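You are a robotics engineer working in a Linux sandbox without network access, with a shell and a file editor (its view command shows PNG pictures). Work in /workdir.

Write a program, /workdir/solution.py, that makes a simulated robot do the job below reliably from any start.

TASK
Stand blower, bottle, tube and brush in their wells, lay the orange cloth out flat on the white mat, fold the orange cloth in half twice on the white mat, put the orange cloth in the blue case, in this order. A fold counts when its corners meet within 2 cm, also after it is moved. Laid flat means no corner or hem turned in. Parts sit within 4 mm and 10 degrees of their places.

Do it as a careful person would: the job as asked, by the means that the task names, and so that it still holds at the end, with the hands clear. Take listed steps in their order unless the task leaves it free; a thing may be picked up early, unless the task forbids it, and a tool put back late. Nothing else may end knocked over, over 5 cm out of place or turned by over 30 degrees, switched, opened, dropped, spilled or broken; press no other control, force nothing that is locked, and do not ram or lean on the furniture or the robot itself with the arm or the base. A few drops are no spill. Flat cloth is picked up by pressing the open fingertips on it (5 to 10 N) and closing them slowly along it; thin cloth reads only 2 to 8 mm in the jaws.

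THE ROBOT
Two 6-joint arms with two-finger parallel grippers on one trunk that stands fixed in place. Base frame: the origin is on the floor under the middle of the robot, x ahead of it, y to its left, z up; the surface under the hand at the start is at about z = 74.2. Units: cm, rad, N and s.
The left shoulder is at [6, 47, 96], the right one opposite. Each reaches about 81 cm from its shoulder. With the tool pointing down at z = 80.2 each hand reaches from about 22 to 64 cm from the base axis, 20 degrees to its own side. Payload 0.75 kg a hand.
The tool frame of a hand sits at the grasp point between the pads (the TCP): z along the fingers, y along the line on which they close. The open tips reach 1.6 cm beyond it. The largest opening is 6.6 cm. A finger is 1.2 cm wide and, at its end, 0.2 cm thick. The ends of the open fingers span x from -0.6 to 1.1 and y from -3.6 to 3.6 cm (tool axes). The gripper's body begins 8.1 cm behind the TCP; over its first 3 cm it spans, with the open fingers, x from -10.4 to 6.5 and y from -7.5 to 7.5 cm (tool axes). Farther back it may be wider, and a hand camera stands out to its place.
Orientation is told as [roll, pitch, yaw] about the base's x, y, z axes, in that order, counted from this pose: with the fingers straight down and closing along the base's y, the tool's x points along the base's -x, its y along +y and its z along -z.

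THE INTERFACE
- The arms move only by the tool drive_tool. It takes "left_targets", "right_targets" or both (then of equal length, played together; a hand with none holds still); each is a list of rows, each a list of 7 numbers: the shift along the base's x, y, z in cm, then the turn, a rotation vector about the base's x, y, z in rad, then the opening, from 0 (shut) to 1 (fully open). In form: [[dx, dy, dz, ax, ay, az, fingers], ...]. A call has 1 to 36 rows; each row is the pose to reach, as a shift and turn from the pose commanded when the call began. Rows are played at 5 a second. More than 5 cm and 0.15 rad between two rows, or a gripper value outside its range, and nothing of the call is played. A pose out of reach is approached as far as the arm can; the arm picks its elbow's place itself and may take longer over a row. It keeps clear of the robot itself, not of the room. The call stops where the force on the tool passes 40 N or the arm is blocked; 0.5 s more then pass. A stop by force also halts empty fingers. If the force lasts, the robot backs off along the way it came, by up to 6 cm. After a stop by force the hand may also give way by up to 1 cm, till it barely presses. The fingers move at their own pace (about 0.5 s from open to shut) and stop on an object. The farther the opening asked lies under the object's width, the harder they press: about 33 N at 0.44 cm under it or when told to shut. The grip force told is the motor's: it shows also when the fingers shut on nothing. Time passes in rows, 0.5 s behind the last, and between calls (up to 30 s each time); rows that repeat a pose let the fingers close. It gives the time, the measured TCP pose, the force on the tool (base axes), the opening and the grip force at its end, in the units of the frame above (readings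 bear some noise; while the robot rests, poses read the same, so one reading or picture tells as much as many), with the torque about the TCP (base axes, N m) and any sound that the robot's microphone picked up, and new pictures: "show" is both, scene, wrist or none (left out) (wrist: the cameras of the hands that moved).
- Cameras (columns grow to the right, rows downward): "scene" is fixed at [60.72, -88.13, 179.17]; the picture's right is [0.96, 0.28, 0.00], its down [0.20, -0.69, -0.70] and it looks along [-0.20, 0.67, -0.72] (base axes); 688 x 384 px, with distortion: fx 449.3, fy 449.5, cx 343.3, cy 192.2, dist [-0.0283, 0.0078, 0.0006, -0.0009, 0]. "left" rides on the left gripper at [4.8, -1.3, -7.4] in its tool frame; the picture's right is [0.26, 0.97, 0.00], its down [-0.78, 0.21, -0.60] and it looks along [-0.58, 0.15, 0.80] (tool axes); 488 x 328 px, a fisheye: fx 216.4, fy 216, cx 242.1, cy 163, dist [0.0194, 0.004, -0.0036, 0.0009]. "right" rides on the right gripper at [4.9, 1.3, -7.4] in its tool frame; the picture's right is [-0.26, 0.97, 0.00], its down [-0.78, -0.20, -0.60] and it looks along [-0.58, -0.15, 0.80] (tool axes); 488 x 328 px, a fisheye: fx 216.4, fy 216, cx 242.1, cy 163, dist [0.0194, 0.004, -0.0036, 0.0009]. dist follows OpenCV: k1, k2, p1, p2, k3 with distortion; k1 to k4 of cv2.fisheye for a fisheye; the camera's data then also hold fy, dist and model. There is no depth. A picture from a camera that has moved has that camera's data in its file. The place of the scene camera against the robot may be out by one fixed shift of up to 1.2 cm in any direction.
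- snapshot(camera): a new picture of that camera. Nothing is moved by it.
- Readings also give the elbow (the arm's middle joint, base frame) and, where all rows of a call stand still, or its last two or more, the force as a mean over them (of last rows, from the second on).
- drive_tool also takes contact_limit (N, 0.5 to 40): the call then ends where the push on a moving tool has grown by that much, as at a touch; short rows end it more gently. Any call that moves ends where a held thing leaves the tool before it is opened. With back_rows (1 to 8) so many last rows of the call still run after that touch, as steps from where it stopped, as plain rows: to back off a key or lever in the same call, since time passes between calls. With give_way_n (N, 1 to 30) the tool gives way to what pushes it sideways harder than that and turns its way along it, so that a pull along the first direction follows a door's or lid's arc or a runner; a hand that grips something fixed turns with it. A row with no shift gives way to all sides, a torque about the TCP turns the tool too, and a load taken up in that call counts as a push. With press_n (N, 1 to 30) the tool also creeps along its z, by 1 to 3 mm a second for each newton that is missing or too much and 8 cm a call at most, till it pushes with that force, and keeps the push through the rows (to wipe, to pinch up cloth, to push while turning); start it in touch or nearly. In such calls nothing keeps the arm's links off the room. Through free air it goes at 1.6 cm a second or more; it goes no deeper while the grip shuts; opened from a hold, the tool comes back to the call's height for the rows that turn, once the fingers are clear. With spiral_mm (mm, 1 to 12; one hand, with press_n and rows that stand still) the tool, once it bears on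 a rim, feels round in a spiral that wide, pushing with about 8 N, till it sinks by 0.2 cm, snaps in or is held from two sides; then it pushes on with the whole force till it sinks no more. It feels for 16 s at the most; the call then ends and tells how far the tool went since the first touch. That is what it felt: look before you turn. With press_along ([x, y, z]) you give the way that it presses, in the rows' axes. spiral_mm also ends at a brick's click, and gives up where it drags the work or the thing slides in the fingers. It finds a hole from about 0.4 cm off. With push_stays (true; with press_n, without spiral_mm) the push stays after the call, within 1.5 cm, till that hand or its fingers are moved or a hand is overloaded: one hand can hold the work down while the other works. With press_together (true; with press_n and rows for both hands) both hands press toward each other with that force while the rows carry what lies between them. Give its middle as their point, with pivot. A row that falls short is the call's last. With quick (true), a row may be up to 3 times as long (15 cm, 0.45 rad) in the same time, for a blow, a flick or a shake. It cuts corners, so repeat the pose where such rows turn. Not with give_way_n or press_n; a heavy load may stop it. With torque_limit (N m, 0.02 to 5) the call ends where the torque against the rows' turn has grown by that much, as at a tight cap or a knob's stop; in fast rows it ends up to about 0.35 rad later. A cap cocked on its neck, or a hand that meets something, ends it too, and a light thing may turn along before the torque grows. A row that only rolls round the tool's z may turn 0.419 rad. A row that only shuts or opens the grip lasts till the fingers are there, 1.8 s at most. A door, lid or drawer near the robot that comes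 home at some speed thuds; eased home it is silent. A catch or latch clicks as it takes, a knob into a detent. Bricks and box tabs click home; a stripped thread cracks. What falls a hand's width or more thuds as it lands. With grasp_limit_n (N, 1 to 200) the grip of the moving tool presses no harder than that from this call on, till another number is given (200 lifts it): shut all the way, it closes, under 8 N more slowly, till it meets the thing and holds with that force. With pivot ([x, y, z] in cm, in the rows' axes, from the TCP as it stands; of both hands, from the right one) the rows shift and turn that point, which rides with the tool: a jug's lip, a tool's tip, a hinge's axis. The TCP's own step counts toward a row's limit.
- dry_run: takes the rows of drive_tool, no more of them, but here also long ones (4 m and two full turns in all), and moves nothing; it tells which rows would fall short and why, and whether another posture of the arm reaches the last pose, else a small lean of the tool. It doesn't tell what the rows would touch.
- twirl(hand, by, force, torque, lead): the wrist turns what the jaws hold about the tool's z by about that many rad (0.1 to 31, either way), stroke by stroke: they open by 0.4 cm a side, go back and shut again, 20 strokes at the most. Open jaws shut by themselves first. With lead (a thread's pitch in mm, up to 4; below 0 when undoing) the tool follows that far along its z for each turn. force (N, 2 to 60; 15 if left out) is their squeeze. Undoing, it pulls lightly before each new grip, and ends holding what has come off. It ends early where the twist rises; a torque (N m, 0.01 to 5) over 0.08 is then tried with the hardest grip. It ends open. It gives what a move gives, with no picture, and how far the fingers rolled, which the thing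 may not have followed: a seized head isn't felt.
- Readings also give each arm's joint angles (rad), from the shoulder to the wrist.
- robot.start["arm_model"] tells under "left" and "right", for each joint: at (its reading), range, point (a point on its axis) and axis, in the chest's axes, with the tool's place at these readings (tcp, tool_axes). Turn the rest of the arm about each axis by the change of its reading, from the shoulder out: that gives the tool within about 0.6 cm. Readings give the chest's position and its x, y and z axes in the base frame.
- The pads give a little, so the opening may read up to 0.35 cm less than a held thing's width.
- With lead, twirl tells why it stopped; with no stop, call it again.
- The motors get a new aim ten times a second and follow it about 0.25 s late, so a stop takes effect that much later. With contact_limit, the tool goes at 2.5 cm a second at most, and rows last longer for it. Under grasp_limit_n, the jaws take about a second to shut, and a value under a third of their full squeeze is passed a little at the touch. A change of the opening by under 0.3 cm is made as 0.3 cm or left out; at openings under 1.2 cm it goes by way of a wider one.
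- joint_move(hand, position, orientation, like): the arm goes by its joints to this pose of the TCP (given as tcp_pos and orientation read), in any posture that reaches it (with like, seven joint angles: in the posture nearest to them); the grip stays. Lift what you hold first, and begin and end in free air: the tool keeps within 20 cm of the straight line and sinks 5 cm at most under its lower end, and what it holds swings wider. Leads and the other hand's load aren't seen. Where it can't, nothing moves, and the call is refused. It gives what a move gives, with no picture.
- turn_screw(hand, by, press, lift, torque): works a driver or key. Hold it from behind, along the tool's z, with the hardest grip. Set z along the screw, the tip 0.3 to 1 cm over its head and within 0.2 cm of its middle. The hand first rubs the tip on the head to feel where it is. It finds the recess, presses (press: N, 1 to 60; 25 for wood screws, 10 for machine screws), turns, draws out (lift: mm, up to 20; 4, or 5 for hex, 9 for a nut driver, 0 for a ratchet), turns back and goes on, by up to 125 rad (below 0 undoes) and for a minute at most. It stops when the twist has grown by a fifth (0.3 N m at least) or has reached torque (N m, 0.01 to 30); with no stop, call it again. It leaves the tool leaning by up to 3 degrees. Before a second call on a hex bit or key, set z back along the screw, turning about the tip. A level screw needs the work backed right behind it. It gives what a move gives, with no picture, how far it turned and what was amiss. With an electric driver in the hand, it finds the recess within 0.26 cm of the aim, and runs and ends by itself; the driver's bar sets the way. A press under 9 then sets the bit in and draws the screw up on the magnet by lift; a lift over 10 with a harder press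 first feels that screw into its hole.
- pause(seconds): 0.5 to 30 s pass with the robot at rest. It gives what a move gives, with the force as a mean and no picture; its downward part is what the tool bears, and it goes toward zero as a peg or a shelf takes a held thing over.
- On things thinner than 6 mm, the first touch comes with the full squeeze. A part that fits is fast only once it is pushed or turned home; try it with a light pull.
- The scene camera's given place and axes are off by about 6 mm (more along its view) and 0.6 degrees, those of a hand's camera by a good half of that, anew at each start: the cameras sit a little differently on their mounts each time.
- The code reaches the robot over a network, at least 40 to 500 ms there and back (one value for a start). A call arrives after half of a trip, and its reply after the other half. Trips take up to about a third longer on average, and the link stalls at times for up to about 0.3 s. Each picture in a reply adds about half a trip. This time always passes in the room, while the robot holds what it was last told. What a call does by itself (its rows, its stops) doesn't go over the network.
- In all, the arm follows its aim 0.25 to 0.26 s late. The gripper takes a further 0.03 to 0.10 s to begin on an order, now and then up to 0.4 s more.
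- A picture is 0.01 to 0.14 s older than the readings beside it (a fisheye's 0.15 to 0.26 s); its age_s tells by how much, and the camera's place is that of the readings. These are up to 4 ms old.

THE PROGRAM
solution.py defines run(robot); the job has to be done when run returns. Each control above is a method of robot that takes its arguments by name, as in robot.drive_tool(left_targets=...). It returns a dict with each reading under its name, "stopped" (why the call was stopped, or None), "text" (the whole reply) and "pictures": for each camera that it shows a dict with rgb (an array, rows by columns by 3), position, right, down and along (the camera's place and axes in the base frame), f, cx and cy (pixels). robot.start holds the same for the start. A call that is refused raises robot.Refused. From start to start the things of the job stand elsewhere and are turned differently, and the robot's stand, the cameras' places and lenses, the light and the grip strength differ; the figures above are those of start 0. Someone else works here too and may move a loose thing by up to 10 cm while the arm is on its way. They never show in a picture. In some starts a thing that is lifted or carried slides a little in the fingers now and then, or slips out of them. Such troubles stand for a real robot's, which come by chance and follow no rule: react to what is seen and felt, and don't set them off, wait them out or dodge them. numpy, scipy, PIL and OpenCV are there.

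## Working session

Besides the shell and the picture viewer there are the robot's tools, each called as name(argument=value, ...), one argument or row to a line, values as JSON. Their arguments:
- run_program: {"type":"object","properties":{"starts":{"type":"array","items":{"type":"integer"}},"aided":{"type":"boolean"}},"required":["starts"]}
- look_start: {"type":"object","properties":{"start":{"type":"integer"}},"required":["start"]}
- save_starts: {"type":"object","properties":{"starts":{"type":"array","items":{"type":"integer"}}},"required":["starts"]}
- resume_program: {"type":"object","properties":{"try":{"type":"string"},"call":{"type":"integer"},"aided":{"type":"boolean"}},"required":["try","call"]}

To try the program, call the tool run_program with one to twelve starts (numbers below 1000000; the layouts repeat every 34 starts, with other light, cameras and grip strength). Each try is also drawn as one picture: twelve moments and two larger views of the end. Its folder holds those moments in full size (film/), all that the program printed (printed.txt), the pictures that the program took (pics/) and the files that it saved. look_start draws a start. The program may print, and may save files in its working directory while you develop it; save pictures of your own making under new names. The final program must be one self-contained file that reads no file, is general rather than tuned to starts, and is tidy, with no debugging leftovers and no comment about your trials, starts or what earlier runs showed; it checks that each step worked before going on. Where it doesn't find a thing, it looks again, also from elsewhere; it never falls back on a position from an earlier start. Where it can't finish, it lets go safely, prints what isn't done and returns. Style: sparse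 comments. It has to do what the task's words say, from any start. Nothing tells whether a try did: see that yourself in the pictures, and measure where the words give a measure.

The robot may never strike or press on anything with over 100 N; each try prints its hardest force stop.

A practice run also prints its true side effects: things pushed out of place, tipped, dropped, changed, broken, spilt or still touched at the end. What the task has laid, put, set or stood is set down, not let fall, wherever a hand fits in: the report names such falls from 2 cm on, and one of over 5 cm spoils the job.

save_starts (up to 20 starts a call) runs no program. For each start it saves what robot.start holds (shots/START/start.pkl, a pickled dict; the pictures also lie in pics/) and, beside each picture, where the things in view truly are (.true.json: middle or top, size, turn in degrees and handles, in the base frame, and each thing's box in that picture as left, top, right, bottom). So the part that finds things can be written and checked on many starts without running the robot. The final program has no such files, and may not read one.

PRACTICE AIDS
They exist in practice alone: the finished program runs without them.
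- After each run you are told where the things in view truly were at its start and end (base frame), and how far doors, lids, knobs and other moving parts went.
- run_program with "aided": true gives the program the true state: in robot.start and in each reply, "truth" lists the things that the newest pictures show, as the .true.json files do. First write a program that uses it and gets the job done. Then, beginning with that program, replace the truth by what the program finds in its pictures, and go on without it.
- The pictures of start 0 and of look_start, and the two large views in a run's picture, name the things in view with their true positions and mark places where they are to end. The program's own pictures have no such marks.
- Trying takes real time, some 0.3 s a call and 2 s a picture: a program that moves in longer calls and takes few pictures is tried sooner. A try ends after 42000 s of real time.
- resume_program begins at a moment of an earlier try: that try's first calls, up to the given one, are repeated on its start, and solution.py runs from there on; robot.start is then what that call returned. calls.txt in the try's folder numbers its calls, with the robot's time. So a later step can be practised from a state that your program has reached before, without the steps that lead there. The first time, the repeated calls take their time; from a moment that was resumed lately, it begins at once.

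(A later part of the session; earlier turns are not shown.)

```bash
cd /workdir; cat src/e_outline.py src/f_cloth.py
```

```text
# ---------------------------------------------------------------- seeing cloth

SIDE = 29.8
# after no, one and two folds: least and most area, shortest and longest sides, deepest dent
SHAPES = ((815, 920, (28.0, 31.5), 1.0),
          (390, 470, ([13.2, 28, 13.2, 28], [15.9, 31, 15.9, 31]), 1.3),
          (180, 245, (12.8, 16.1), 1.5))


def warmth(rgb):
    return (rgb[..., 0] - rgb[..., 1]) / (rgb.sum(-1) + 20)


class Vertex:
    """A place where the outline turns sharply; it may be a corner of the cloth or only the end of a fold."""

    def __init__(self, outline, index):
        self.index = index
        self.point = outline.at(index)
        self.ways, self.runs, lines, bends = [], [], [], []
        for sense in (1, -1):
            points = outline.at(index + sense * np.arange(3, 14))
            way = np.linalg.svd(points - points.mean(0))[2][0]
            way *= np.sign(way @ (points[-1] - points[0]))
            self.ways.append(way)
            lines.append(points.mean(0))
            bends.append(np.abs(cross(way, points - points.mean(0))).max())
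            self.runs.append(outline.straight_run(index, sense))
        self.angle = np.arccos(np.clip(self.ways[0] @ self.ways[1], -1, 1))
        self.outward = -unit(self.ways[0] + self.ways[1])
        tip = lines[0] + self.ways[0] * cross(lines[1] - lines[0], self.ways[1]) / (cross(*self.ways) + 1e-6)
        self.blunt, self.bend = norm(tip - self.point), max(bends)
        self.score = np.exp(-((self.angle - np.pi / 2) / 0.3) ** 2 - (self.blunt / 0.8) ** 2 - (self.bend / 0.25) ** 2)


class Outline:
    """The outline of the cloth on the table, counterclockwise, as some pictures agree on it."""

    STEP = 0.25

    def __init__(self, views, centre):
        self.views = views
        self.grid = Grid(centre, 42, 0.14)
        cloth, bare = np.any([self.cover(view) for view in views], 0)
        mask = cv2.morphologyEx((cloth & ~bare).astype(np.uint8), cv2.MORPH_CLOSE, np.ones((3, 3)))
        contours = cv2.findContours(mask, cv2.RETR_EXTERNAL, cv2.CHAIN_APPROX_NONE)[0]
        self.area = max(map(cv2.contourArea, contours), default=0) * self.grid.step**2
        if self.area < 50:
            raise Lost("the cloth is not in sight")
        contour = max(contours, key=cv2.contourArea)
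        self.mask = cv2.drawContours(np.zeros_like(mask), [contour], -1, 1, -1) > 0
        self.centre = at_height(self.grid.xy[self.mask].mean(0), MAT_Z)
        self.whole = np.sum(ndimage.binary_dilation(self.mask, iterations=2) & ~cloth & ~bare) < 25
        points = ndimage.gaussian_filter1d(self.grid.origin + self.grid.step * contour[:, 0, ::-1], 1.2, axis=0, mode="wrap")
        if cross(points, np.roll(points, -1, 0)).sum() < 0:
            points = points[::-1]
        length = np.r_[0, np.cumsum(norm(np.diff(points, axis=0)))]
        self.points = at_height(np.c_[[np.interp(np.arange(0, length[-1], self.STEP), length, c) for c in points.T]].T, MAT_Z)
        ahead, behind = (unit(np.roll(self.points, shift, 0) - self.points) for shift in (-7, 7))
        sharpness = np.where(cross(ahead, behind) > 0, (ahead * behind).sum(1), -1)
        peaks = (sharpness > -0.8) & (sharpness == ndimage.maximum_filter1d(sharpness, 13, mode="wrap"))
        self.vertices = [Vertex(self, index) for index in np.flatnonzero(peaks)]

    def cover(self, view):
        """Where the picture shows cloth, and where it shows that there is none."""
        rgb = self.grid.draw(view, view.colours(), MAT_Z + 0.1)
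        warm = warmth(rgb) > 0.085
        return warm, ~warm & ((rgb.max(-1) > 85) | (greenness(rgb) > 0.06))

    def moved_in(self, view):
        return np.sum(ndimage.binary_erosion(self.mask, iterations=9) & self.cover(view)[1]) * self.grid.step**2 > 14

    def at(self, index):
        return self.points[index % len(self.points)]

    def straight_run(self, index, sense):
        """For how many steps from this point on the outline stays about straight."""
        points = self.at(index + sense * np.arange(int(SIDE / self.STEP) + 4))
        for count in range(8, len(points), 2):
            chord = points[count] - points[0]
            if np.abs(cross(unit(chord), points[:count] - points[0])).max() > 0.3 + 0.03 * norm(chord):
                break
        return count - 2

    def depth(self, points):
        """How far points lie inside the outline."""
        contour = self.points[:, :2].astype(np.float32)
        return np.array([cv2.pointPolygonTest(contour, (float(x), float(y)), True) for x, y, _ in np.atleast_2d(points)])

    def quad(self):
        """Where straight lines fitted to the four sides meet, counterclockwise from the near right."""
        corners = at_height(cv2.boxPoints(cv2.minAreaRect(self.points[:, :2].astype(np.float32))), MAT_Z)
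        middle = corners.mean(0)
        corners = np.array(sorted(corners, key=lambda corner: bearing(corner - middle)))
        for _ in range(2):
            lines = []
            for a, b in zip(corners, np.roll(corners, -1, 0)):
                share, inside = (self.points - a) @ (b - a) / norm(b - a) ** 2, cross(unit(b - a), self.points - a)
                near = self.points[(np.abs(share - 0.5) < 0.42) & (inside < 4)]
                if len(near) < 8:
                    return corners
                fit = cv2.fitLine(near[:, :2].astype(np.float32), cv2.DIST_L1, 0, 0.01, 0.01).ravel()
                lines.append((at_height(fit[2:], MAT_Z), at_height(fit[:2], 0.0)))
            corners = np.array([p + u * cross(q - p, v) / (cross(u, v) + 1e-6) for (p, u), (q, v) in zip(lines[-1:] + lines, lines)])
        return corners

    def sides(self):
        """The lengths of the right, far, left and near side."""
        return norm(np.roll(self.quad(), -1, 0) - self.quad())

    def yaw(self):
        near_right, far_right, far_left, near_left = self.quad()
        return bearing(far_right + far_left - near_right - near_left)

    def dents(self):
        """How far the outline falls short of its four corners, and of its sides at the most."""
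        corners = self.quad()
        along = np.vstack([np.linspace(a, b, 21)[2:-2] for a, b in zip(corners, np.roll(corners, -1, 0))])
        return -self.depth(corners), -self.depth(along).min()

    def is_folded(self, times):
        """Whether this is the outline of the whole cloth, a half or a quarter of it, with nothing turned in or standing out."""
        least, most, (short, long), dent = SHAPES[times]
        sides, (corners, along) = self.sides(), self.dents()
        return (self.whole and least < self.area < most and corners.max() < dent and along < dent + 0.3
                and np.all(sides > short) and np.all(sides < long))


# ---------------------------------------------------------------- handling cloth

HAND_BALLS = np.array([(-8, 0, -11, 2.5), (-4, 0, -11, 2.5), (4.5, 0, -9, 2.5), (0, 5, -10.5, 2.5), (0, -5, -10.5, 2.5),
                       (0, 0, -12, 3.5), (0, 0, -18, 4), (0, 0, -4.5, 2.5), (0, 0, -1, 1.5)])


def hands_gap(first, second):
    a, b = (p + HAND_BALLS[:, :3] @ R.T for p, R in (first, second))
    return np.min(norm(a[:, None] - b) - HAND_BALLS[:, 3] - HAND_BALLS[:, 3:])


class Grip:
    """Where the open fingertips come down on the cloth, the bearing on which they close, and how they shift meanwhile."""

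    def __init__(self, point, closing, width, drift=np.zeros(3), lean=np.zeros(3)):
        self.point, self.closing, self.width, self.drift, self.lean = at_height(point, MAT_Z), closing, width, drift, lean
        self.pose = None


class ClothHands(ItemHands):
    """Looks at the cloth, pinches it and lets go of it."""

    def __init__(self, robot):
        super().__init__(robot)
        self.cloth_at = self.outline = None
        self.misses = 0

    def cloth_views(self, centre, height, dip):
        """Pictures from two sides, by both hands where both get there."""
        poses = {arm: self.viewpoint(arm, centre, height, -arm.side * np.pi / 2 - bearing(centre - arm.shoulder), 0.7, dip)
                 for arm in self.arms if abs(centre[1]) < 22}
        if poses and None not in poses.values() and hands_gap(*poses.values()) > 2:
            self.move({arm: [(at_height(arm.pose[0], max(arm.pose[0][2], 86)), arm.pose[1]), pose] for arm, pose in poses.items()},
                      dict.fromkeys(poses, 1.0), step=3.5, rest=2)
            return [self.look(arm) for arm in self.arms]
        arm = min(self.arms, key=lambda arm: norm(centre - arm.shoulder))
        return [view for swing in (0.6, -0.6) if (view := self.look_at(arm, centre, height - 5, swing + dip - 0.37))]

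    def see_cloth(self, height=37.0):
        places = [self.cloth_at] + [self.mat.point(x, y) for x, y in ((-8, 35), (0, 0), (12, 35), (-5, -30))]
        for centre in [place for place in places if place is not None]:
            try:
                outline = Outline(self.cloth_views(centre, height, 0.37), centre)
                if norm((outline.centre - centre)[:2]) > 9:
                    outline = Outline(self.cloth_views(outline.centre, height, 0.37), outline.centre)
                if not outline.whole:
                    outline = Outline(outline.views + self.cloth_views(outline.centre, height, 0.62), outline.centre)
            except Lost:
                continue
            self.cloth_at, self.outline = outline.centre, outline
            note(self, outline)  #D
            return outline
        raise Trouble("the cloth is nowhere to be seen")

    def can_take(self, arm, grip):
        pose = grip.pose = arm.level_hand(grip.point, grip.closing, grip.lean)
        return (bool(pose) and self.room(pose) > 1 and hand_gap(pose, grip.width, self.obstacles()) > 0.5
                and arm.reaches(pose, (pose[0] + 5 * UP, pose[1])))

    def bear_down(self, rows, press=4, **options):
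        """Plays rows of (shift, opening) while the fingertips press on the table."""
        targets = {arm.name + "_targets": [[*map(float, shift), 0.0, 0.0, 0.0, float(grip)] for shift, grip in steps]
                   for arm, steps in rows.items()}
        for arm, steps in rows.items():
            arm.grip = steps[-1][1]
        return self.call("drive_tool", **targets, press_n=press, press_along=[0, 0, -1], **options)["stopped"]

    def land(self, arms, press=4):
        for _ in range(5):
            before = {arm: arm.tip[2] for arm in arms}
            self.bear_down({arm: [(np.zeros(3), arm.grip)] * 4 for arm in arms}, press)
            if all(before[arm] - arm.tip[2] < 0.04 or arm.force[2] > press + 1.5 for arm in arms):
                break

    def touch_down(self, grips, press):
        """Presses the open fingertips, both bearing alike, on the cloth."""
        tips, axes = {arm: grip.point for arm, grip in grips.items()}, {arm: grip.pose[1] for arm, grip in grips.items()}

        def above(height):
            return {arm: [(tips[arm] + height * UP - axes[arm] @ TIP, axes[arm])] for arm in grips}

        if len(grips) == 1:
            self.take_turn(*grips)
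        self.move(above(10.0), dict.fromkeys(grips, 1.0), step=3)
        if any(self.outline.moved_in(self.look(arm)) for arm in grips):
            raise Lost("the cloth is not where it was")
        for _ in range(3):
            self.move(above(2.5), {arm: grip.width / FULL_OPEN for arm, grip in grips.items()}, step=2)
            self.move(above(0.5), step=1.2)
            self.land(grips, press)
            miss = {arm: at_height(arm.tip - grip.point, 0.0) for arm, grip in grips.items()}
            log("  down", *[np.r_[miss[a][:2], slope(a), a.tip[2], a.force[2]] for a in grips])  #D
            if all(abs(arm.slope) < 0.014 and norm(miss[arm]) < 0.4 for arm in grips):
                return
            for arm in grips:
                tips[arm] = tips[arm] - 0.8 * miss[arm]
                axes[arm] = rot(0.8 * arm.slope * np.cross(UP, axes[arm][:, 1])) @ axes[arm]

    def pinch(self, grips, press=4, squeeze=15, thickness=0.07):
        self.touch_down(grips, press)
        shares = np.r_[np.linspace(0, 1, 7)[1:], 1, 1]
        for _ in range(4):
            gaps = {arm: arm.opening * (arm.opening > 1.2) for arm in grips}
            stopped = self.bear_down({arm: [(s * gaps[arm] / grip.width * grip.drift, (1 - s) * gaps[arm] / FULL_OPEN) for s in shares]
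                                      for arm, grip in grips.items()}, press, grasp_limit_n=squeeze)
            log("  closing", stopped, [(a.opening, self.reading[a.name + "_grasp_force"]) for a in grips])  #D
            if not stopped:
                break
        self.call("pause", seconds=1.0)
        log("  pinched", [(a.opening, self.reading[a.name + "_grasp_force"]) for a in grips], self.reading["t"], ct(self))  #D
        if any(arm.opening < thickness for arm in grips):
            self.misses += 1
            self.unpinch(grips)
            raise Lost("the cloth did not come between the fingers")

    def unpinch(self, grips):
        """Opens the fingers on the table, so that they draw the pinched place smooth again."""
        self.land(grips, 3)
        shares = np.r_[np.linspace(0, 1, 7)[1:], 1]
        rows = {}
        for arm, grip in grips.items():
            back = -rot(UP * (arm.closing - grip.closing)) @ grip.drift
            rows[arm] = [(s * back, s * grip.width / FULL_OPEN) for s in shares]
        self.bear_down(rows, 3, grasp_limit_n=200)
        self.move({arm: [(arm.pose[0] + 6 * UP, arm.pose[1])] for arm in grips}, step=1.5)

    def release(self, sweeps, leans=None):
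        """Opens a little and smooths the pinched place down along each hand's sweep."""
        self.fingers(dict.fromkeys(sweeps, 0.3), grasp_limit_n=200)
        self.trace({arm: [(arm.tip + sweep + rise * UP, arm.closing) for rise in (0, 7)] for arm, sweep in sweeps.items()},
                   step=1.0, leans=leans)

    def draw(self, routes, **options):
        """Moves hands that hold cloth."""
        stopped = self.trace(routes, **options)
        if stopped or any(arm.opening < 0.04 for arm in routes):
            log("  draw", stopped, [a.opening for a in routes])  #D
            raise Lost("the cloth has slipped")

    def drop_safely(self):
        """Lays down on the mat whatever cloth is still in a hand."""
        holding = [arm for arm in self.arms if arm.grip == 0 and arm.opening > 0.04]
        empty = [arm for arm in self.arms if arm not in holding]
        if empty:
            self.park(*empty)
            self.fingers(dict.fromkeys(empty, 1.0), grasp_limit_n=200)
        if holding:
            middle = np.mean([arm.tip for arm in holding], 0)
            place = self.mat.point(-8, 2 * sum(arm.side for arm in holding), 1.5)
            stations = at_height(middle, max(middle[2], MAT_Z + 14)), at_height(place, max(middle[2], MAT_Z + 14)), place
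            self.trace({arm: [(arm.tip + station - middle, arm.closing) for station in stations] for arm in holding})
            self.release(dict.fromkeys(holding, np.zeros(3)))
            self.cloth_at = self.mat.point(-4, 0)


# ---------------------------------------------------------------- spreading the cloth

class Spreader(ClothHands):
    """Hangs the cloth by its likeliest corners and lays it down, again and again, till it lies flat."""

    def corner_grips(self, arm, outline, vertex, toward):
        """Ways to pinch a vertex. Cloth rises in a fold when the fingers close along a hem; on the bias it only shrinks."""
        width = 3.6 + 0.7 * (self.misses % 3)
        grips = []
        for way in sorted(vertex.ways, key=lambda way: -way @ toward, reverse=self.misses % 2 == 1):
            inward = np.cross(UP, way) * np.sign(cross(vertex.outward, way))
            point = vertex.point + (width / 2 + 0.7 + 1.3 / np.tan(np.clip(vertex.angle, 0.7, 1.8))) * way + 1.3 * inward
            grips += [Grip(point, bearing(way) + flip, width, width / 2 * way) for flip in (0, np.pi)]
        for skew in np.arange(1, 13) * np.pi / 6 + np.pi / 3:
            grips.append(Grip(vertex.point - 3.4 * vertex.outward, bearing(vertex.outward) + skew, 5.2))
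        for rank, grip in enumerate(grips):
            grip.rank = min(rank // 2, 3)
            if outline.depth(grip.point)[0] > 0.6 and self.case.gap(grip.point) > 4 and self.can_take(arm, grip):
                yield grip

    @staticmethod
    def twist(arm, point, closing):
        return wrap(closing - np.pi / 2 - bearing(point - arm.shoulder))

    def turns_freely(self, arm, grip, stations):
        """Whether the wrist can follow to these (point, turn)."""
        start = self.twist(arm, grip.point, grip.closing) + bearing(grip.point - arm.shoulder)
        return all(abs(start + turn - bearing(point - arm.shoulder)) < 2.65 for point, turn in [(grip.point, 0)] + stations)

    def drape(self, outline, vertex):
        """The left hand hangs the cloth by one corner and draws it out across the mat; gives whether it could."""
        arm = self.left
        end = next((p for y in np.arange(-11, 10) if norm(((p := self.mat.point(-6, y)) - arm.shoulder)[:2]) < 66), self.mat.point(-6, 10))
        start = self.mat.point(-6, min(self.mat.local(end)[1] + 55, 47))
        turn = wrap(self.mat.yaw - np.pi / 2 - bearing(vertex.outward))
        for grip, turn in itertools.product(self.corner_grips(arm, outline, vertex, -vertex.outward), (turn, turn - 2 * np.pi * np.sign(turn))):
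            early = turn - np.clip(turn, -1, 1)
            if self.turns_freely(arm, grip, [(start, early), (end, turn)]):
                break
        else:
            return False
        log("drape", outline.vertices.index(vertex), grip.rank, self.mat.local(grip.point), grip.closing, turn)  #D
        self.pinch({arm: grip})
        early, late, way = grip.closing + early, grip.closing + turn, unit(end - start)
        self.draw({arm: [(grip.point + 12 * UP, grip.closing), (start + 42 * UP, early)]}, step=2.5)
        self.cloth_at = end - 17 * way
        self.draw({arm: [(start + 4 * way + 36 * UP, early), (start + 22 * way + 25 * UP, late),
                         (end - 7 * way + 4 * UP, late), (end + 0.6 * UP, late)]})
        self.unpinch({arm: grip})
        return True

    def lay_plan(self, outline, a, b):
        """How the left hand takes vertex a and the right hand b: grips, their turns and the way to draw; or None."""
        line = b.point - a.point
        turn = wrap(self.mat.yaw - np.pi / 2 - bearing(line))
        if abs(turn) > 1.9:
            return None
        way = -np.sign(cross(line, outline.centre - a.point))
        options = []
        for arm, vertex in zip(self.arms, (a, b)):
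            own = turn + np.clip(wrap(self.mat.yaw + np.arctan2(arm.side, way) - bearing(vertex.outward) - turn), -1.2, 1.2)
            stations = [(self.mat.point(x, 11 * arm.side), own) for x in (-20, 15)]
            options.append([(grip, own) for grip in self.corner_grips(arm, outline, vertex, arm.side * line)
                            if self.turns_freely(arm, grip, stations)][:4])
        for (left, left_turn), (right, right_turn) in sorted(itertools.product(*options), key=lambda pair: pair[0][0].rank + pair[1][0].rank):
            if hands_gap(left.pose, right.pose) > 1.5:
                return {self.left: left, self.right: right}, {self.left: left_turn, self.right: right_turn}, way
        return None

    def lay(self, grips, turns, way, taut):
        """Hangs the cloth between both hands and lays it down while drawing it away from the robot (way 1) or towards it (-1)."""
        self.pinch(grips)
        self.cloth_at = middle = self.mat.centre
        first, line = (self.left.tip + self.right.tip) / 2, self.left.tip - self.right.tip
        half, skew = norm(line) / 2, wrap(bearing(line) - np.pi / 2 - self.mat.yaw)
        # where each hand is from the held hem once the cloth hangs
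        insets = {arm: 1.3 + (grip.width - 0.6) * np.cos(grip.closing + turns[arm] - self.mat.yaw) ** 2 for arm, grip in grips.items()}

        def hold(x, z, share=1.0):
            centre = at_height(first + share * (middle + x * self.mat.R[:, 0] - first), MAT_Z + z)
            across = heading(self.mat.yaw + np.pi / 2 + (1 - share) * skew)
            return {arm: (centre + arm.side * half * across - share * way * insets[arm] * self.mat.R[:, 0], grip.closing + share * turns[arm])
                    for arm, grip in grips.items()}

        def along(*places, **options):
            self.draw({arm: [place[arm] for place in places] for arm in self.arms}, **options)

        half -= 0.5
        along(hold(0, 8, 0), hold(0, 20, 0.3), hold(0, 28, 0.65), hold(0, 33))
        while half < 17 and not taut:
            half += 0.6
            along(hold(0, 33), step=0.5)
            reached = (self.left.tip - self.right.tip) @ self.mat.R[:, 1] / 2
            pull = (self.right.force - self.left.force) @ self.mat.R[:, 1] / 2
            log("   pull", half, reached, pull)  #D
            if pull > 9 or (pull > 3 and reached < half - 0.25):
                half = reached - 0.5
                break
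        log("  hang", ct(self))  #D
        ahead = middle[0]
        near, far = max(STAND_X + 4.5 - ahead, -28), min(66.5 - ahead, FAR_WALL - 9)
        start, end = (near, np.clip(near + 37, 11, 16.5)) if way > 0 else (far, max(-16.5, far - 39))
        along(hold(start, 31))
        along(*[hold(start + share * (end - start), z) for share, z in ((0.12, 27.5), (0.3, 23), (0.5, 17), (0.9, 4), (1, 0.6))])
        self.release({arm: 4.5 * arm.side * self.mat.R[:, 1] for arm in self.arms})

    def haul(self, outline):
        """Lifts the cloth by any place that a hand can take and brings it to the mat."""
        inside = outline.grid.xy[::14, ::14][outline.mask[::14, ::14]]
        places = sorted(at_height(inside, MAT_Z), key=lambda place: norm(place - outline.centre))
        for place, arm, swing in itertools.product(places, self.arms, (0, 0.7, -0.7, 1.4, -1.4)):
            grip = Grip(place, bearing(place - arm.shoulder) + np.pi / 2 + swing, 5.0)
            if outline.depth(place)[0] > 2 and self.can_take(arm, grip) and hand_gap(grip.pose, grip.width, self.case.spheres()) > 0.5:
                log("haul", arm.name, place)  #D
                self.pinch({arm: grip}, press=7)
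                self.draw({arm: [(place + 32 * UP, grip.closing)]})
                return self.drop_safely()
        raise Trouble("the cloth is out of reach")

    def smooth(self, outline):
        """Both hands stroke outwards along the near and the far hem, which takes the creases out of the corners."""
        near_right, far_right, far_left, near_left = corners = outline.quad()
        for ends in ((far_left, far_right), (near_left, near_right)):
            across, inward = unit(ends[0] - ends[1]), unit(corners.mean(0) - np.mean(ends, 0))
            for inset in (1.6, 2.6, 3.6):
                grips, stops = ({arm: Grip(end + inset * inward - back * arm.side * across, bearing(across), 1.3)
                                 for arm, end in zip(self.arms, ends)} for back in (5.0, -0.5))
                if all(self.can_take(arm, grips[arm]) and self.can_take(arm, stops[arm]) for arm in self.arms):
                    self.touch_down(grips, 2)
                    self.bear_down({arm: [(share * (stops[arm].point - grips[arm].point), arm.grip) for share in np.linspace(0.1, 1, 10)]
                                    for arm in self.arms}, 2)
                    log("  stroked", inset, [(a.tip - stops[a].point, a.force) for a in self.arms], ct(self))  #D
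                    self.move({arm: [(arm.pose[0] + 6 * UP, arm.pose[1])] for arm in self.arms}, step=1.5)
                    break

    def pair_score(self, outline, a, b):
        """How likely two vertices are the ends of one hem, and whether that hem is seen to lie straight."""
        line = b.point - a.point
        apart = norm(line)
        in_line = min(max(way @ line for way in a.ways), -min(way @ line for way in b.ways)) > 0.96 * apart
        hem = in_line and abs(apart - SIDE) < 2
        beyond = np.mean(cross(line, outline.grid.xy[outline.mask] - a.point[:2]) > 0)
        score = (a.score + 0.15) * (b.score + 0.15) * np.exp(-abs(apart - SIDE) / 15 - min(beyond, 1 - beyond) / 0.25)
        return score * (3 if hem else 1) * (0.25 if apart > SIDE + 2 and outline.area > 380 else 1) * (1 if beyond > 0.5 else 2), hem

    def spread_once(self, outline):
        couples = [(a, b) for a, b in itertools.permutations(outline.vertices, 2) if norm(a.point - b.point) > 15 and outline.area > 260]
        for (score, hem), a, b in sorted([(self.pair_score(outline, a, b), a, b) for a, b in couples], key=lambda option: -option[0][0]):
            plan = self.lay_plan(outline, a, b)
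            if plan:
                log("lay", outline.vertices.index(a), outline.vertices.index(b), score, hem, [g.rank for g in plan[0].values()], np.array([*plan[1].values()]), plan[2])  #D
                return self.lay(*plan, hem)
        if self.case.gap(outline.centre) > 0:
            for vertex in sorted(outline.vertices, key=lambda v: -(v.score + 0.2) * norm(v.point - outline.centre) ** 2):
                if self.drape(outline, vertex):
                    return None
        return self.haul(outline)
```

```bash
cd /workdir; cat src/g_fold.py src/h_job.py src/z_run.py dev.py full.py cloth.py t3.py both.py
```

```text
# ---------------------------------------------------------------- folding the cloth and putting it away

class Folder(Spreader):
    """A fold is made by hanging the cloth from its middle line and laying it down, which lines the halves up by itself."""

    def fold_place(self):
        """Where the middle of the halved cloth is to lie, within easy reach of the right hand."""
        return self.mat.point(max(-10.3, self.mat.local([37.0, 0.0])[0]), -3.5)

    def fold(self, grips, end, way, low, lean):
        """Hangs the pinched cloth and lays it down while drawing it along way, until the middle of the hands is at end."""
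        first = np.mean([arm.tip for arm in grips], 0)
        offsets = {arm: 0.98 * at_height(arm.tip - first, 0.0) for arm in grips}
        turn = wrap(bearing(way) - next(iter(grips.values())).closing, np.pi)
        leans = dict.fromkeys(grips, -lean * way)

        def along(*places, **options):
            self.draw({arm: [(at_height(point, MAT_Z + z) + rot(UP * share * turn) @ offsets[arm], grip.closing + share * turn)
                             for point, z, share in places] for arm, grip in grips.items()}, step=1.5, **options)

        self.cloth_at = end - 5 * way
        along((first, 17, 0))
        along((end - 20 * way, 17, 1), leans=leans, rest=4)
        log("  hang", ct(self), [a.opening for a in grips]); snap(self, "hang")  #D
        along(*[(end - back * way, z, 1) for back, z in ((18.4, 14), (14, 11), (4, 4), (0, low))], leans=leans)
        log("  down", ct(self))  #D
        self.release(dict.fromkeys(grips, 4 * way + 5 * lean * UP), leans)

    def first_fold(self, outline):
        near_right, far_right, far_left, near_left = outline.quad()
        middles = (near_left + far_left) / 2, (near_right + far_right) / 2
        across = unit(middles[0] - middles[1])
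        grips = {arm: Grip(middle - 2 * arm.side * across, bearing(across) - arm.side * np.pi / 2, 4.0) for arm, middle in zip(self.arms, middles)}
        if not all(self.can_take(arm, grip) for arm, grip in grips.items()):
            raise OutOfReach("the cloth's sides are out of reach")
        self.pinch(grips)
        self.fold(grips, self.fold_place() + 5.3 * self.mat.R[:, 0], self.mat.R[:, 0], 1.1, 0.0)

    def second_fold(self, outline):
        """Only a wide pinch of an upright hand gathers both layers."""
        near_right, far_right, far_left, near_left = corners = outline.quad()
        along = unit(near_left + far_left - near_right - far_right)
        middle = corners.mean(0) + (1.0 - 0.7 * (self.misses % 3)) * np.cross(UP, along)
        # the left hand cannot lean back to lay the fold down, so it leaves the upper half a little longer
        for arm, lean, shift in ((self.right, 0.5, 0.0), (self.left, 0.0, 0.5)):
            grip = Grip(middle - shift * along, bearing(along), 6.5)
            if self.can_take(arm, grip) and grip.pose[1][2, 2] < -0.96:
                self.pinch({arm: grip}, press=9, squeeze=200, thickness=0.28)
                return self.fold({arm: grip}, self.fold_place() - 9 * self.mat.R[:, 1], -self.mat.R[:, 1], 2.0, lean)
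        raise OutOfReach("the cloth's middle is out of reach")

    def in_case(self, outline):
        return np.abs(self.case.local(outline.points)[:, :2]).max() < Case.HALF

    def stow(self, outline):
        """The inner finger holds the layers down while the outer one rolls the fold up; the cloth is then drawn in over the wall."""
        arm = self.right
        near_right, far_right, far_left, near_left = outline.quad()
        inward = unit(near_left + far_left - near_right - far_right)
        grip = Grip((near_right + far_right) / 2 + 1.3 * inward, bearing(inward), 5.0, 2.5 * inward)
        if not self.can_take(arm, grip):
            raise OutOfReach("the folded cloth is out of reach")
        self.pinch({arm: grip}, squeeze=200, thickness=0.28)

        def past_wall(way, z):
            return self.case.point(0, Case.HALF - way, Case.FLOOR + z), grip.closing + wrap(self.case.yaw + np.pi / 2 - grip.closing)

        self.draw({arm: [(arm.tip - back * inward + z * UP, grip.closing) for back, z in ((1.5, 7), (2, 15))] + [past_wall(-5, 15)]},
                  step=1.5, rest=3)
        rough = Case.guess(self.scene(), self.mat)
        log("  hang", ct(self), arm.opening, rough and rough.place - self.case.place); snap(self, "hang", arm)  #D
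        if rough and norm(rough.centre - self.case.centre) > 2:
            self.place_case(rough)
            self.draw({arm: [past_wall(-5, 15)]}, step=1.5, rest=3)
        self.cloth_at, leans = self.case.point(0, 0, Case.FLOOR), {arm: 0.5 * self.case.R[:, 1]}
        self.draw({arm: [past_wall(2, 10), past_wall(7, 7)]}, step=1.5)
        self.draw({arm: [past_wall(13, 4), past_wall(15.6, 2)]}, step=1.2, leans=leans)
        self.release({arm: 2.5 * (UP - self.case.R[:, 1])}, leans)


# ---------------------------------------------------------------- the job

ROUNDS = 45


class Job(Folder):
    def __init__(self, robot):
        super().__init__(robot)
        self.cloth_state = "not laid flat, folded or in the case"

    def pack_items(self):
        self.locate_case()
        for item in self.items:
            self.pack(item)
            log("PACKED", item.name, self.reading["t"])  #D
        self.heap = self.heap[:0]

    def next_step(self, outline, folds, last):
        """What to do with the cloth as it is seen now, and with how many sound folds that leaves it."""
        if folds and outline.is_folded(folds):
            return (self.second_fold, 2) if folds == 1 else (self.stow, 2)
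        square = outline.area > 740 and outline.sides().min() > 26 and abs(wrap(outline.yaw() - self.mat.yaw)) < 0.4
        if square and np.abs(self.mat.local(outline.points)).max() < MAT_HALF + 0.3:
            if last != self.smooth:
                return self.smooth, 0
            if outline.is_folded(0):
                return self.first_fold, 1
        return self.spread_once, 0

    def pack_cloth(self):
        """Where a step has gone wrong it is tried again, or the cloth is spread anew."""
        folds, last, stuck = 0, None, False
        for _ in range(ROUNDS):
            if folds == 2:
                self.park(self.left)
                self.locate_case()
            outline = self.see_cloth(37 - 5 * folds)
            log("   shape", folds, outline.sides(), *outline.dents(), "pairs", pairs(self), "CALL", self.ncalls)  #D
            if folds == 2 and self.in_case(outline) and outline.is_folded(2):
                self.cloth_state = None
                return
            step, after = (self.spread_once, 0) if stuck else self.next_step(outline, folds, last)
            log("STEP", step.__name__)  #D
            folds, stuck = min(folds, after), False
            self.cloth_state = ("not laid flat, folded or in the case", "not folded twice or in the case", "not in the case")[folds]
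            try:
                step(outline)
                folds, last = after, step
            except (Lost, OutOfReach) as trouble:
                log("LOST", repr(trouble), traceback.format_exc()[-300:] if isinstance(trouble, OutOfReach) else "")  #D
                stuck = isinstance(trouble, OutOfReach)
                self.drop_safely()
        raise Trouble("the cloth does not come right")

    def let_go_of_all(self):
        if self.held:
            self.rid_hand()
        self.drop_safely()
        self.park(*self.arms)

    def undone(self):
        missing = [f"the {item.name} is not in its well" for item in self.items if item not in self.packed]
        return missing + [f"the cloth is {self.cloth_state}"] * bool(self.cloth_state)


def run(robot):
    job = Job(robot)
    try:
        job.calibrate()
        job.pack_items()
        job.pack_cloth()
        job.park(*job.arms)
    except Trouble as trouble:
        print(f"Stopped: {trouble}. Not done: {'; '.join(job.undone()) or 'nothing'}.")
        try:
            job.let_go_of_all()
        except Trouble as further:
            print(f"The hands could not be cleared: {further}.")


import pickle, time, os, glob
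np.set_printoptions(suppress=True, linewidth=200, precision=2)
def state_of(c):
    d={k:v for k,v in c.__dict__.items() if k not in ('robot','left','right','arms','reading','holder','outline','packed')}; d['npacked']=[i.name for i in c.packed]
    a=[{k:v for k,v in arm.__dict__.items() if k not in ('rig','sightings','finger_edges')} for arm in c.arms]
    return d,a,{k:v for k,v in c.reading.items() if k!='pictures'}
class U(pickle.Unpickler):
    def find_class(self,m,n):
        return globals()[n] if n in globals() and isinstance(globals()[n],type) else super().find_class(m,n)
def plain(o):
    if isinstance(o,dict): return {k:plain(v) for k,v in o.items()}
    if isinstance(o,(list,tuple)): return type(o)(plain(v) for v in o)
    if type(o).__module__==__name__: return {'__cls':type(o).__name__,**plain(o.__dict__)}
    return o
def unplain(o):
    if isinstance(o,dict):
        d={k:unplain(v) for k,v in o.items()}
        if '__cls' in d:
            x=object.__new__(globals()[d.pop('__cls')]); x.__dict__.update(d); return x
        return d
    if isinstance(o,(list,tuple)): return type(o)(unplain(v) for v in o)
    return o
def dump(o,name): pickle.dump(plain(o),open(name+'.pkl','wb'))
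def load(name): return unplain(pickle.load(open(name if name.endswith('.pkl') else name+'.pkl','rb')))
def checkpoint(c,name):
    dump(state_of(c),name); print('CHECKPOINT',name,'t',c.reading['t'],flush=True)
def restore(cls,robot,name):
    d,a,rd=load(name)
    c=object.__new__(cls); c.__dict__.update(d); c.robot=robot
    c.reading={**rd,**(robot.start if robot else {})}
    c.arms=[]
    for x in a:
        arm=object.__new__(Arm); arm.__dict__.update(x); arm.rig=c; arm.sightings=[]; arm.finger_edges=None; c.arms.append(arm)
    c.arms=tuple(c.arms); c.left,c.right=c.arms
    c.packed=[i for i in c.items if i.name in d.get('npacked',[p.name for p in d.get('packed',[])])]; c.holder=c.outline=None; c.cloth_state='x'
    if len(c.packed)==4: c.heap=c.heap[:0]
    return c
def truth(c,name):
    return next((t for t in c.reading.get('truth',[]) if name in t['name']),None)
def sheet(ims,name,cols=3,scale=1):
    ims=[np.nan_to_num(i).clip(0,255).astype(np.uint8) for i in ims]
    ims=[cv2.cvtColor(i,8) if i.ndim==2 else i for i in ims]
    H=max(i.shape[0] for i in ims); W=max(i.shape[1] for i in ims)
    ims=[cv2.copyMakeBorder(i,0,H-i.shape[0],0,W-i.shape[1],0) for i in ims]
    while len(ims)%cols: ims.append(ims[0]*0)
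    im=np.vstack([np.hstack(ims[i:i+cols]) for i in range(0,len(ims),cols)])
    if scale!=1: im=cv2.resize(im,None,fx=scale,fy=scale,interpolation=cv2.INTER_AREA if scale<1 else cv2.INTER_CUBIC)
    cv2.imwrite(name,im[:,:,::-1])
def log(*a):
    print(*[str(x).replace('np.float64','').replace('array','') if not isinstance(x,float) else round(x,2) for x in a],file=open('log.txt','a'),flush=True)
def ct(c):
    t=truth(c,'cloth')
    return t and f"own {t['own_corners']} open {t['lies_open']} top {t['top_z']}"
class Exp:
    def __init__(s,robot,name):
        s.c=c=restore(Job if 'Job' in globals() else Folder,robot,name); c.__dict__.setdefault('misses',0); s.ims=[]; s.t=time.time()
        for a in c.arms: a.grip=1.0 if a.opening>6.3 else 0.0 if a.opening<1 else a.opening/6.6
    def snap(s,*a,tag=''):
        c=s.c
        for x in a:
            v=c.scene() if x is None else c.look(x); im=v.rgb
            if x is None:
                u=v.project(c.mat.point(0,0,12)).astype(int); x0=int(np.clip(u[0]-122,0,688-244)); y0=int(np.clip(u[1]-82,0,384-164))
                im=cv2.resize(im[y0:y0+164,x0:x0+244],None,fx=2,fy=2,interpolation=cv2.INTER_CUBIC)
            im=im.copy(); cv2.putText(im,f'{len(s.ims)} {tag}',(5,20),0,.6,(255,255,0),2); s.ims.append(im)
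        log(len(s.ims)-1,tag,c.reading['t'],round(time.time()-s.t),ct(c),c.left.opening,c.right.opening)
        sheet(s.ims,'sheet.png',4,.8)
        return v
    def own(s): return np.array(truth(s.c,'cloth')['own_corners'])
def pinch(c,goals,width=4.0,force=4,z=MAT_Z,hover=6,rows=6):
    def at(a,h):
        p,R=goals[a]; return at_height(p,z+h)-R@TIP,R
    c.move({a:[at(a,hover)] for a in goals},{a:width/6.6 for a in goals})
    c.move({a:[at(a,0.8)] for a in goals},step=1.5); c.settle({a:at(a,0.8) for a in goals},.2,1)
    for a in goals:
        for k in range(4):
            z0=a.tip[2]
            r=c.call('drive_tool',**{a.name+'_targets':[[0]*6+[a.grip]]*5},press_n=force,press_along=[0,0,-1])
            log('  pressed',a.tip,r[a.name+'_contact_force'],r['stopped'],r['t'])
            if z0-a.tip[2]<0.08 and k or a.tip[2]<z+.35: break
        r=c.call('drive_tool',**{a.name+'_targets':[[0]*6+[float(g)] for g in np.r_[np.linspace(a.grip,0,rows+1)[1:],0]]},press_n=force,press_along=[0,0,-1])
        a.grip=0; a.play[1:3]=1
        log('  closed',a.tip,r[a.name+'_contact_force'],r['stopped'],a.opening,r['t'],ct(c))
def held(c,x,z,half,turn,y=0):
    # turn: +45deg = far corner bisector, 0 = along x, -45deg = near corner bisector
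    return {a:(c.mat.point(x,y+a.side*half,z),(0 if a.side>0 else np.pi)+a.side*turn) for a in c.arms}
def run2(c,*ws,**k): return c.trace({a:[w[a] for w in ws] for a in c.arms},**k)
def forces(c): return c.reading['left_contact_force'],c.reading['right_contact_force']
def lay(e,near=-15.5):
    c=e.c; L,R=c.arms
    c.move({a:[(a.pose[0]+6*UP,a.pose[1])] for a in c.arms})
    h=min(10,norm(L.tip-R.tip)/2)
    run2(c,held(c,-2,22,h,.2),held(c,0,33,9.5,0))
    run2(c,held(c,0,33,10.7,0),step=.4)
    r=run2(c,held(c,0,33,16,0),contact_limit=5,step=.4)
    d=norm(L.tip-R.tip); log('stretch',r,d,forces(c)); h=d/2-.5
    run2(c,held(c,6,33,h,0)); e.snap(None); log(forces(c))
    r=run2(c,held(c,near+30,30,h,0),held(c,near+27,25.5,h,0),held(c,near+14,13,h,-.2),held(c,near+3,3,h,-.7),held(c,near,.8,h,-.78),step=2)
    log(r,forces(c),L.tip,R.tip); e.snap(None,L,R)
    c.fingers({L:.3,R:.3},3); e.snap(L,R)
    run2(c,held(c,near-3,.8,h+3,-.78),held(c,near-3,8,h+3,-.78),step=1)
    c.move({a:[(c.mat.point(-10,a.side*14,24),attitude(-a.side*.9,-.1))] for a in c.arms},{L:1,R:1}); e.snap(None,L,R)
def reach_pinch(c,a,p,yaw):
    for t in np.arange(0,.9,.1):
        A=attitude(yaw,t)
        if a.inverse(at_height(p,MAT_Z-.5)-A@TIP+1.5*heading(yaw),A) is not None: log('tilt',t); return p,A
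def pinch2(c,goals,force=4,z=MAT_Z,rows=7,keep=1.0):
    # goals: arm -> (outer finger point, outward bearing, closing bearing, width)
    def at(a,h):
        p,out,cl,w=goals[a]; return at_height(p-keep*w/2*heading(out),z+h),cl
    def pose(a,h):
        p,cl=at(a,h); yaw=cl-np.pi/2
        for t in np.arange(0,.9,.05):
            A=attitude(yaw,t); wr=at(a,0)[0]-A@TIP-20*A[:,2]
            if norm(wr-a.shoulder)<EASY_REACH: break
        return p-A@TIP,A
    c.move({a:[pose(a,6)] for a in goals},{a:goals[a][3]/6.6 for a in goals})
    c.move({a:[pose(a,0.8)] for a in goals},step=1.5); c.settle({a:pose(a,0.8) for a in goals},.15,2)
    log(' aim',[a.tip-at(a,.8)[0] for a in goals])
    for k in range(4):
        z0={a:a.tip[2] for a in goals}
        r=c.call('drive_tool',**{a.name+'_targets':[[0]*6+[a.grip]]*5 for a in goals},press_n=force,press_along=[0,0,-1])
        log('  pressed',[a.tip-at(a,0)[0] for a in goals],forces(c),r['stopped'],r['t'])
        if all(z0[a]-a.tip[2]<0.08 and k or a.tip[2]<z+.35 for a in goals): break
    r=c.call('drive_tool',**{a.name+'_targets':[[*map(float,-keep*s*goals[a][3]/2*heading(goals[a][1])),0,0,0,float(a.grip*(1-s))] for s in np.r_[np.linspace(0,1,rows+1)[1:],1]] for a in goals},press_n=force,press_along=[0,0,-1])
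    for a in goals: a.grip=0; a.play[1:3]=1
    log('  closed',[a.tip for a in goals],forces(c),r['stopped'],[a.opening for a in goals],r['t'],ct(c))
def overview(e,tag=''):
    c=e.c
    c.move({a:[(c.mat.point(-10,a.side*15,24),attitude(-a.side*.9,-.1))] for a in c.arms},{a:1 for a in c.arms}); e.snap(None,*c.arms,tag=tag)
def slope(a): return np.degrees(a.pose[1][2,1])
def press(c,arms,rows,force):
    return c.call('drive_tool',**{a.name+'_targets':rows[a] for a in arms},press_n=force,press_along=[0,0,-1])
def pinch3(c,a,p,cl,w,force=4,bias=0,fix=True,rows=7):
    def pose(h):
        A=attitude(cl-np.pi/2); A=rot(A[:,0]*-np.radians(bias))@A; return at_height(p,MAT_Z+h)-A@TIP,A
    c.go(a,pose(4),grip=w/6.6); c.go(a,pose(.8),step=1.5); s=[slope(a)]
    for k in range(4):
        z0=a.tip[2]; press(c,[a],{a:[[0]*6+[a.grip]]*4},force); s.append(slope(a))
        if z0-a.tip[2]<0.08 and k or a.tip[2]<MAT_Z+.35: break
    for k in range(3 if fix else 0):
        if abs(slope(a)-bias)<.25: break
        R=a.pose[1]; turn=R[:,0]*np.radians(slope(a)-bias)*np.sign(-R[2,2]); shift=R@TIP-rot(turn)@R@TIP
        press(c,[a],{a:[[*map(float,shift),*map(float,turn),a.grip]]*3},force); s.append(slope(a))
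    o0=np.array(truth(c,'cloth')['own_corners']); t0=c.reading['t']; z=a.tip[2]; f=c.reading[a.name+'_contact_force']; tq=c.reading[a.name+'_torque']
    r=press(c,[a],{a:[[0]*6+[float(a.grip*(1-s))] for s in np.r_[np.linspace(0,1,rows+1)[1:],1]]},force); a.grip=0; a.play[1:3]=1
    o1=np.array(truth(c,'cloth')['own_corners'])
    log(a.name,'w',w,'F',force,'slopes',np.array(s),round(slope(a),2),'z',round(z,2),f,tq,'OPEN',a.opening,'dt',round(r['t']-t0,1),'moved',((o1-o0)@heading(cl)))
def unpinch(c,a,w,force=3):
    press(c,[a],{a:[[0]*6+[float(w/6.6*s)] for s in np.r_[np.linspace(0,1,5)[1:],1]]},force); a.grip=w/6.6
    c.go(a,(a.pose[0]+4*UP,a.pose[1]))
def tr(c,item,foot):
    t=truth(c,item.name)
    if not t or not hasattr(c,'off'): return ''
    return f"T{(np.array(t['centre'])+c.off-foot-UP*item.top/2)} {t['tilt']}"
import traceback
def record(cls,robot,body):
    c=cls(robot) if isinstance(cls,type) else cls; c0=Rig.look; shots=[]
    def look(self,arm):
        v=c0(self,arm); v.truth=self.reading.get('truth'); v.t=self.reading['t']; shots.append(v); return v
    Rig.look=look
    call0=Rig.call; n=[0]
    def call(self,tool,**k):
        r=call0(self,tool,**k); n[0]+=1
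        m=truth(self,'mat')
        if m and self.mat is not None and hasattr(self,'calibrated') and not hasattr(self,'off'): self.off=self.mat.centre-m['top']
        if r.get('stopped') and 'contact_limit' not in k: log('STOP',n[0],r['stopped'])
        return r
    Rig.call=call; Rig.ncalls=n
    try: body(c)
    except Exception as ex:
        log('FAILED',c.reading['t'],traceback.format_exc()[-600:]); print('FAILED',repr(ex))
    dump(shots,'shots')
def overlay(v,it,f,axis=UP,h=None,size=380):
    R=axes_about(axis); P,O,C=it.outline((v.p-f)@R); P=f+P@R.T; ok,px,n=v.edges(P,O@R.T,C,3); uv=v.project(P)
    m=(uv.max(0)+uv.min(0))/2; h=h or max(25,np.ptp(uv,axis=0).max()*.6); S=size/2/h
    im=cv2.warpAffine(v.rgb,np.array([[S,0,-S*(m[0]-h)],[0,S,-S*(m[1]-h)]],float),(size,size),flags=cv2.INTER_CUBIC)
    for u,o,p in zip(uv,ok,px):
        cv2.circle(im,tuple(map(int,(u-m+h)*S)),1,(0,0,255) if o else (255,0,0),-1)
        if o: cv2.circle(im,tuple(map(int,(p-m+h)*S)),1,(255,255,0),-1)
    return im
NOTES=[]
def note(c,o):
    t=truth(c,'cloth'); own=np.array(t['own_corners'])+getattr(c,'off',0) if t else None
    NOTES.append(dict(views=o.views,centre=o.centre,own=own,t=c.reading['t'],open=t and t['lies_open'],top=t and t['top_z'],mat=c.mat))
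    dump(NOTES[-1],'note%02d'%(len(NOTES)-1))
    log('SEEN',len(NOTES)-1,c.reading['t'],'area',round(o.area),o.whole,t and (t['lies_open'],t['top_z']),
        ' '.join(f"{i}:{v.score:.2f}"+('*%d'%norm(own-v.point).argmin() if t and norm(own-v.point).min()<1.2 else '') for i,v in enumerate(o.vertices)))
def draw_note(n,k=0,size=420,half=27,o=None,label=''):
    o=o or Outline(n['views'],n['centre']); g=Grid(o.centre,half,2*half/size); v=o.views[k]
    im=np.nan_to_num(g.draw(v,v.rgb.astype(np.float32),MAT_Z+.1)).clip(0,255).astype(np.uint8)[::-1,::-1].copy()
    px=lambda p: tuple(int(x) for x in (size-g.cell(p))[::-1])
    for p in o.points[::3]: cv2.circle(im,px(p),0,(0,0,255),-1)
    for i,x in enumerate(o.vertices):
        cv2.putText(im,f'{i}:{x.score:.1f}',tuple(np.add(px(x.point+2.2*x.outward),(-14,4)).tolist()),0,.42,(0,0,160),1)
    if n['own'] is not None:
        for i,p in enumerate(n['own']): cv2.circle(im,px(p),5,(0,255,255),1)
    cv2.putText(im,f"{label} {n['open']}",(4,16),0,.55,(255,0,255),2)
    return im
SNAPS=[]
def snap(c,tag,*arms):
    for x in (None,)+arms:
        v=c.scene() if x is None else c.look(x); im=v.rgb
        if x is None:
            u=v.project(c.mat.point(0,0,8)).astype(int); x0=int(np.clip(u[0]-122,0,688-244)); y0=int(np.clip(u[1]-82,0,384-164))
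            im=cv2.resize(im[y0:y0+164,x0:x0+244],None,fx=2,fy=2,interpolation=cv2.INTER_CUBIC)
        im=im.copy(); cv2.putText(im,f'{len(NOTES)} {tag}',(5,20),0,.6,(255,255,0),2); SNAPS.append(im)
    sheet(SNAPS,"sheet.png",5,.65)
def HOOK(*a): pass
def zoom(c,tag,p,half=60):
    v=c.scene(); u=v.project(p).astype(int); im=cv2.copyMakeBorder(v.rgb,half,half,half,half,0)[u[1]:u[1]+2*half,u[0]:u[0]+2*half]
    im=cv2.resize(im,(328,328),interpolation=cv2.INTER_CUBIC); cv2.putText(im,f'{len(NOTES)} {tag}',(5,20),0,.6,(255,255,0),2); SNAPS.append(im); sheet(SNAPS,"sheet.png",5,.65)
STEP=2.0
def lay_exp(robot,variants,far=1,name='029_start3'):
    e=Exp(robot,f'/workdir/runs/{name}/packed')
    def body(c):
        global STEP
        c.cloth_at=c.mat.point(-2,0)
        for far,kind,how,STEP in variants:
            o=c.see_cloth()
            a,b=[max(o.vertices,key=lambda v:(v.point-o.centre)@[far,s,0]) for s in (1,-1)]
            cg=c.corner_grips
            if kind=='side': c.corner_grips=lambda arm,o,v,t:cg(arm,o,v,np.array([-far,0,0.]))
            plan=c.lay_plan(o,a,b); c.__dict__.pop('corner_grips',0)
            log('lay',far,kind,how,[g.rank for g in plan[0].values()])
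            try: c.lay(*plan,True,how)
            except Lost as ex: log('LOST',ex); c.drop_safely()
        c.see_cloth()
    record(e.c,robot,body)
INSET=(2,3)
def pairs(c):
    if not truth(c,'cloth'): return None
    o=np.array(truth(c,'cloth')['own_corners']); return np.array([norm(o[i]-o[j]) for i,j in ((0,1),(1,2),(2,3),(3,0),(0,2),(1,3))])
def seen(c,h=37):
    o=c.see_cloth(h); log('   sides',o.sides(),*o.dents(),'pairs',pairs(c),ct(c)); return o
def trial(c,arm,point,closing,w,press,rows=6,drift=np.zeros(3),squeeze=200,lift=3,tag='',lean=np.zeros(3),undo=True):
    g=Grip(point,closing,w,drift,lean); assert c.can_take(arm,g)
    c.touch_down({arm:g},press); o0=np.array(truth(c,'cloth')['own_corners']); z=arm.tip[2]; f=arm.force[2]; t0=c.reading['t']
    sh=np.r_[np.linspace(0,1,rows+1)[1:],1]
    st=c.bear_down({arm:[(s*g.drift,(1-s)*arm.grip) for s in sh]},press,grasp_limit_n=squeeze); a=arm.opening
    if a>.3: c.bear_down({arm:[(np.zeros(3),0.)]*4},press)
    b=arm.opening; o1=np.array(truth(c,'cloth')['own_corners']); t1=c.reading['t']
    c.go(arm,(arm.pose[0]+lift*UP,arm.pose[1]),step=1)
    log('TRIAL',tag,'w',w,'F',press,'rows',rows,'z',z,'f',f,'open',a,b,arm.opening,st,'dt',t1-t0,'moved',(o1-o0)@heading(closing))
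    snap(c,f'{tag} F{press} w{w} o{arm.opening}',arm)
    if undo:
        c.go(arm,(arm.pose[0]-(lift-.6)*UP,arm.pose[1]),step=1); c.unpinch({arm:g})
    return g
def close(c,arm,p,tag,swings=(0,),h=13):
    for sw in swings:
        pose=c.viewpoint(arm,p,h,sw,.45,.3)
        if pose is None: continue
        c.rise(arm,82); c.go(arm,pose,grip=1.0,step=3,rest=2); v=c.look(arm); u=v.project(p).astype(int)
        im=cv2.copyMakeBorder(v.rgb,100,100,100,100,0)[u[1]:u[1]+200,u[0]:u[0]+200]; im=cv2.resize(im,(488,488),interpolation=cv2.INTER_CUBIC)
        cv2.putText(im,tag,(5,20),0,.6,(0,0,255),2); SNAPS.append(im); sheet(SNAPS,"sheet.png",5,.65)
def stroke(c,lines,press=2,closing=None,w=0.0,rate=.6):
    grips={}
    for a,(p,q) in lines.items():
        for flip in (0,np.pi):
            g=Grip(p,bearing(q-p)+flip,w)
            if abs(c.twist(a,p,g.closing))<1.9 and c.can_take(a,g): grips[a]=g; break
    log('stroke gap',len(grips)==2 and hands_gap(*[g.pose for g in grips.values()]))
    c.touch_down(grips,press); n=int(max(norm(q-p) for p,q in lines.values())/rate)
    st=c.bear_down({a:[((q-p)*s,a.grip) for s in np.r_[np.linspace(0,1,n+1)[1:],1]] for a,(p,q) in lines.items()},press)
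    log(' stroked',st,[(a.tip-lines[a][1],a.force) for a in lines],ct(c))
    c.move({a:[(a.pose[0]+6*UP,a.pose[1])] for a in lines},step=1.5)
ROUNDS=13
def run(robot):
    def body(c):
        try:
            c.calibrate(); c.calibrated=1; c.pack_items()
            c.park(*c.arms); checkpoint(c,'packed'); log('CALL',c.ncalls)
            c.pack_cloth(); c.park(*c.arms); log('DONE',c.reading['t'],c.ncalls)
        except Trouble as e:
            log('FAILED',traceback.format_exc()[-500:]); print('FAILED',e); c.let_go_of_all()
    record(Job,robot,body)
def run(robot):
    e=Exp(robot,'/workdir/runs/NAME/packed')
    def body(c):
        c.pack_cloth(); c.park(*c.arms); log('DONE',c.reading['t'],c.ncalls)
    record(e.c,robot,body)
ROUNDS=7
def run(robot):
    e=Exp(robot,'/workdir/runs/029_start3/packed')
    def body(c):
        c.cloth_at=c.mat.point(2,0); c.pack_cloth(); c.park(*c.arms); log('DONE',c.reading['t'],c.ncalls)
    record(e.c,robot,body)
from lib import *
import sys
d='runs/'+sys.argv[1] if len(sys.argv)>1 else sorted(glob.glob('runs/*'))[-1]; N=[load(f) for f in sorted(glob.glob(d+'/note??.pkl'))]
parts=[]
if N:
    sheet([draw_note(n,0,316,24,label=str(i)) for i,n in enumerate(N)],'v/c.png',5); parts.append(cv2.imread('v/c.png'))
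if os.path.exists(d+'/sheet.png') and len(sys.argv)<3: parts.append(cv2.imread(d+'/sheet.png'))
if parts:
    W=max(p.shape[1] for p in parts)
    cv2.imwrite('v/a.png',np.vstack([cv2.copyMakeBorder(x,0,0,0,W-x.shape[1],0) for x in parts]))
L=open(d+'/log.txt').read(); L=L[max(0,L.find('SEEN 0')):]
if len(sys.argv)<3: print(d); print(''.join(l[:210].rstrip()+'\n' for l in L.splitlines()))
```

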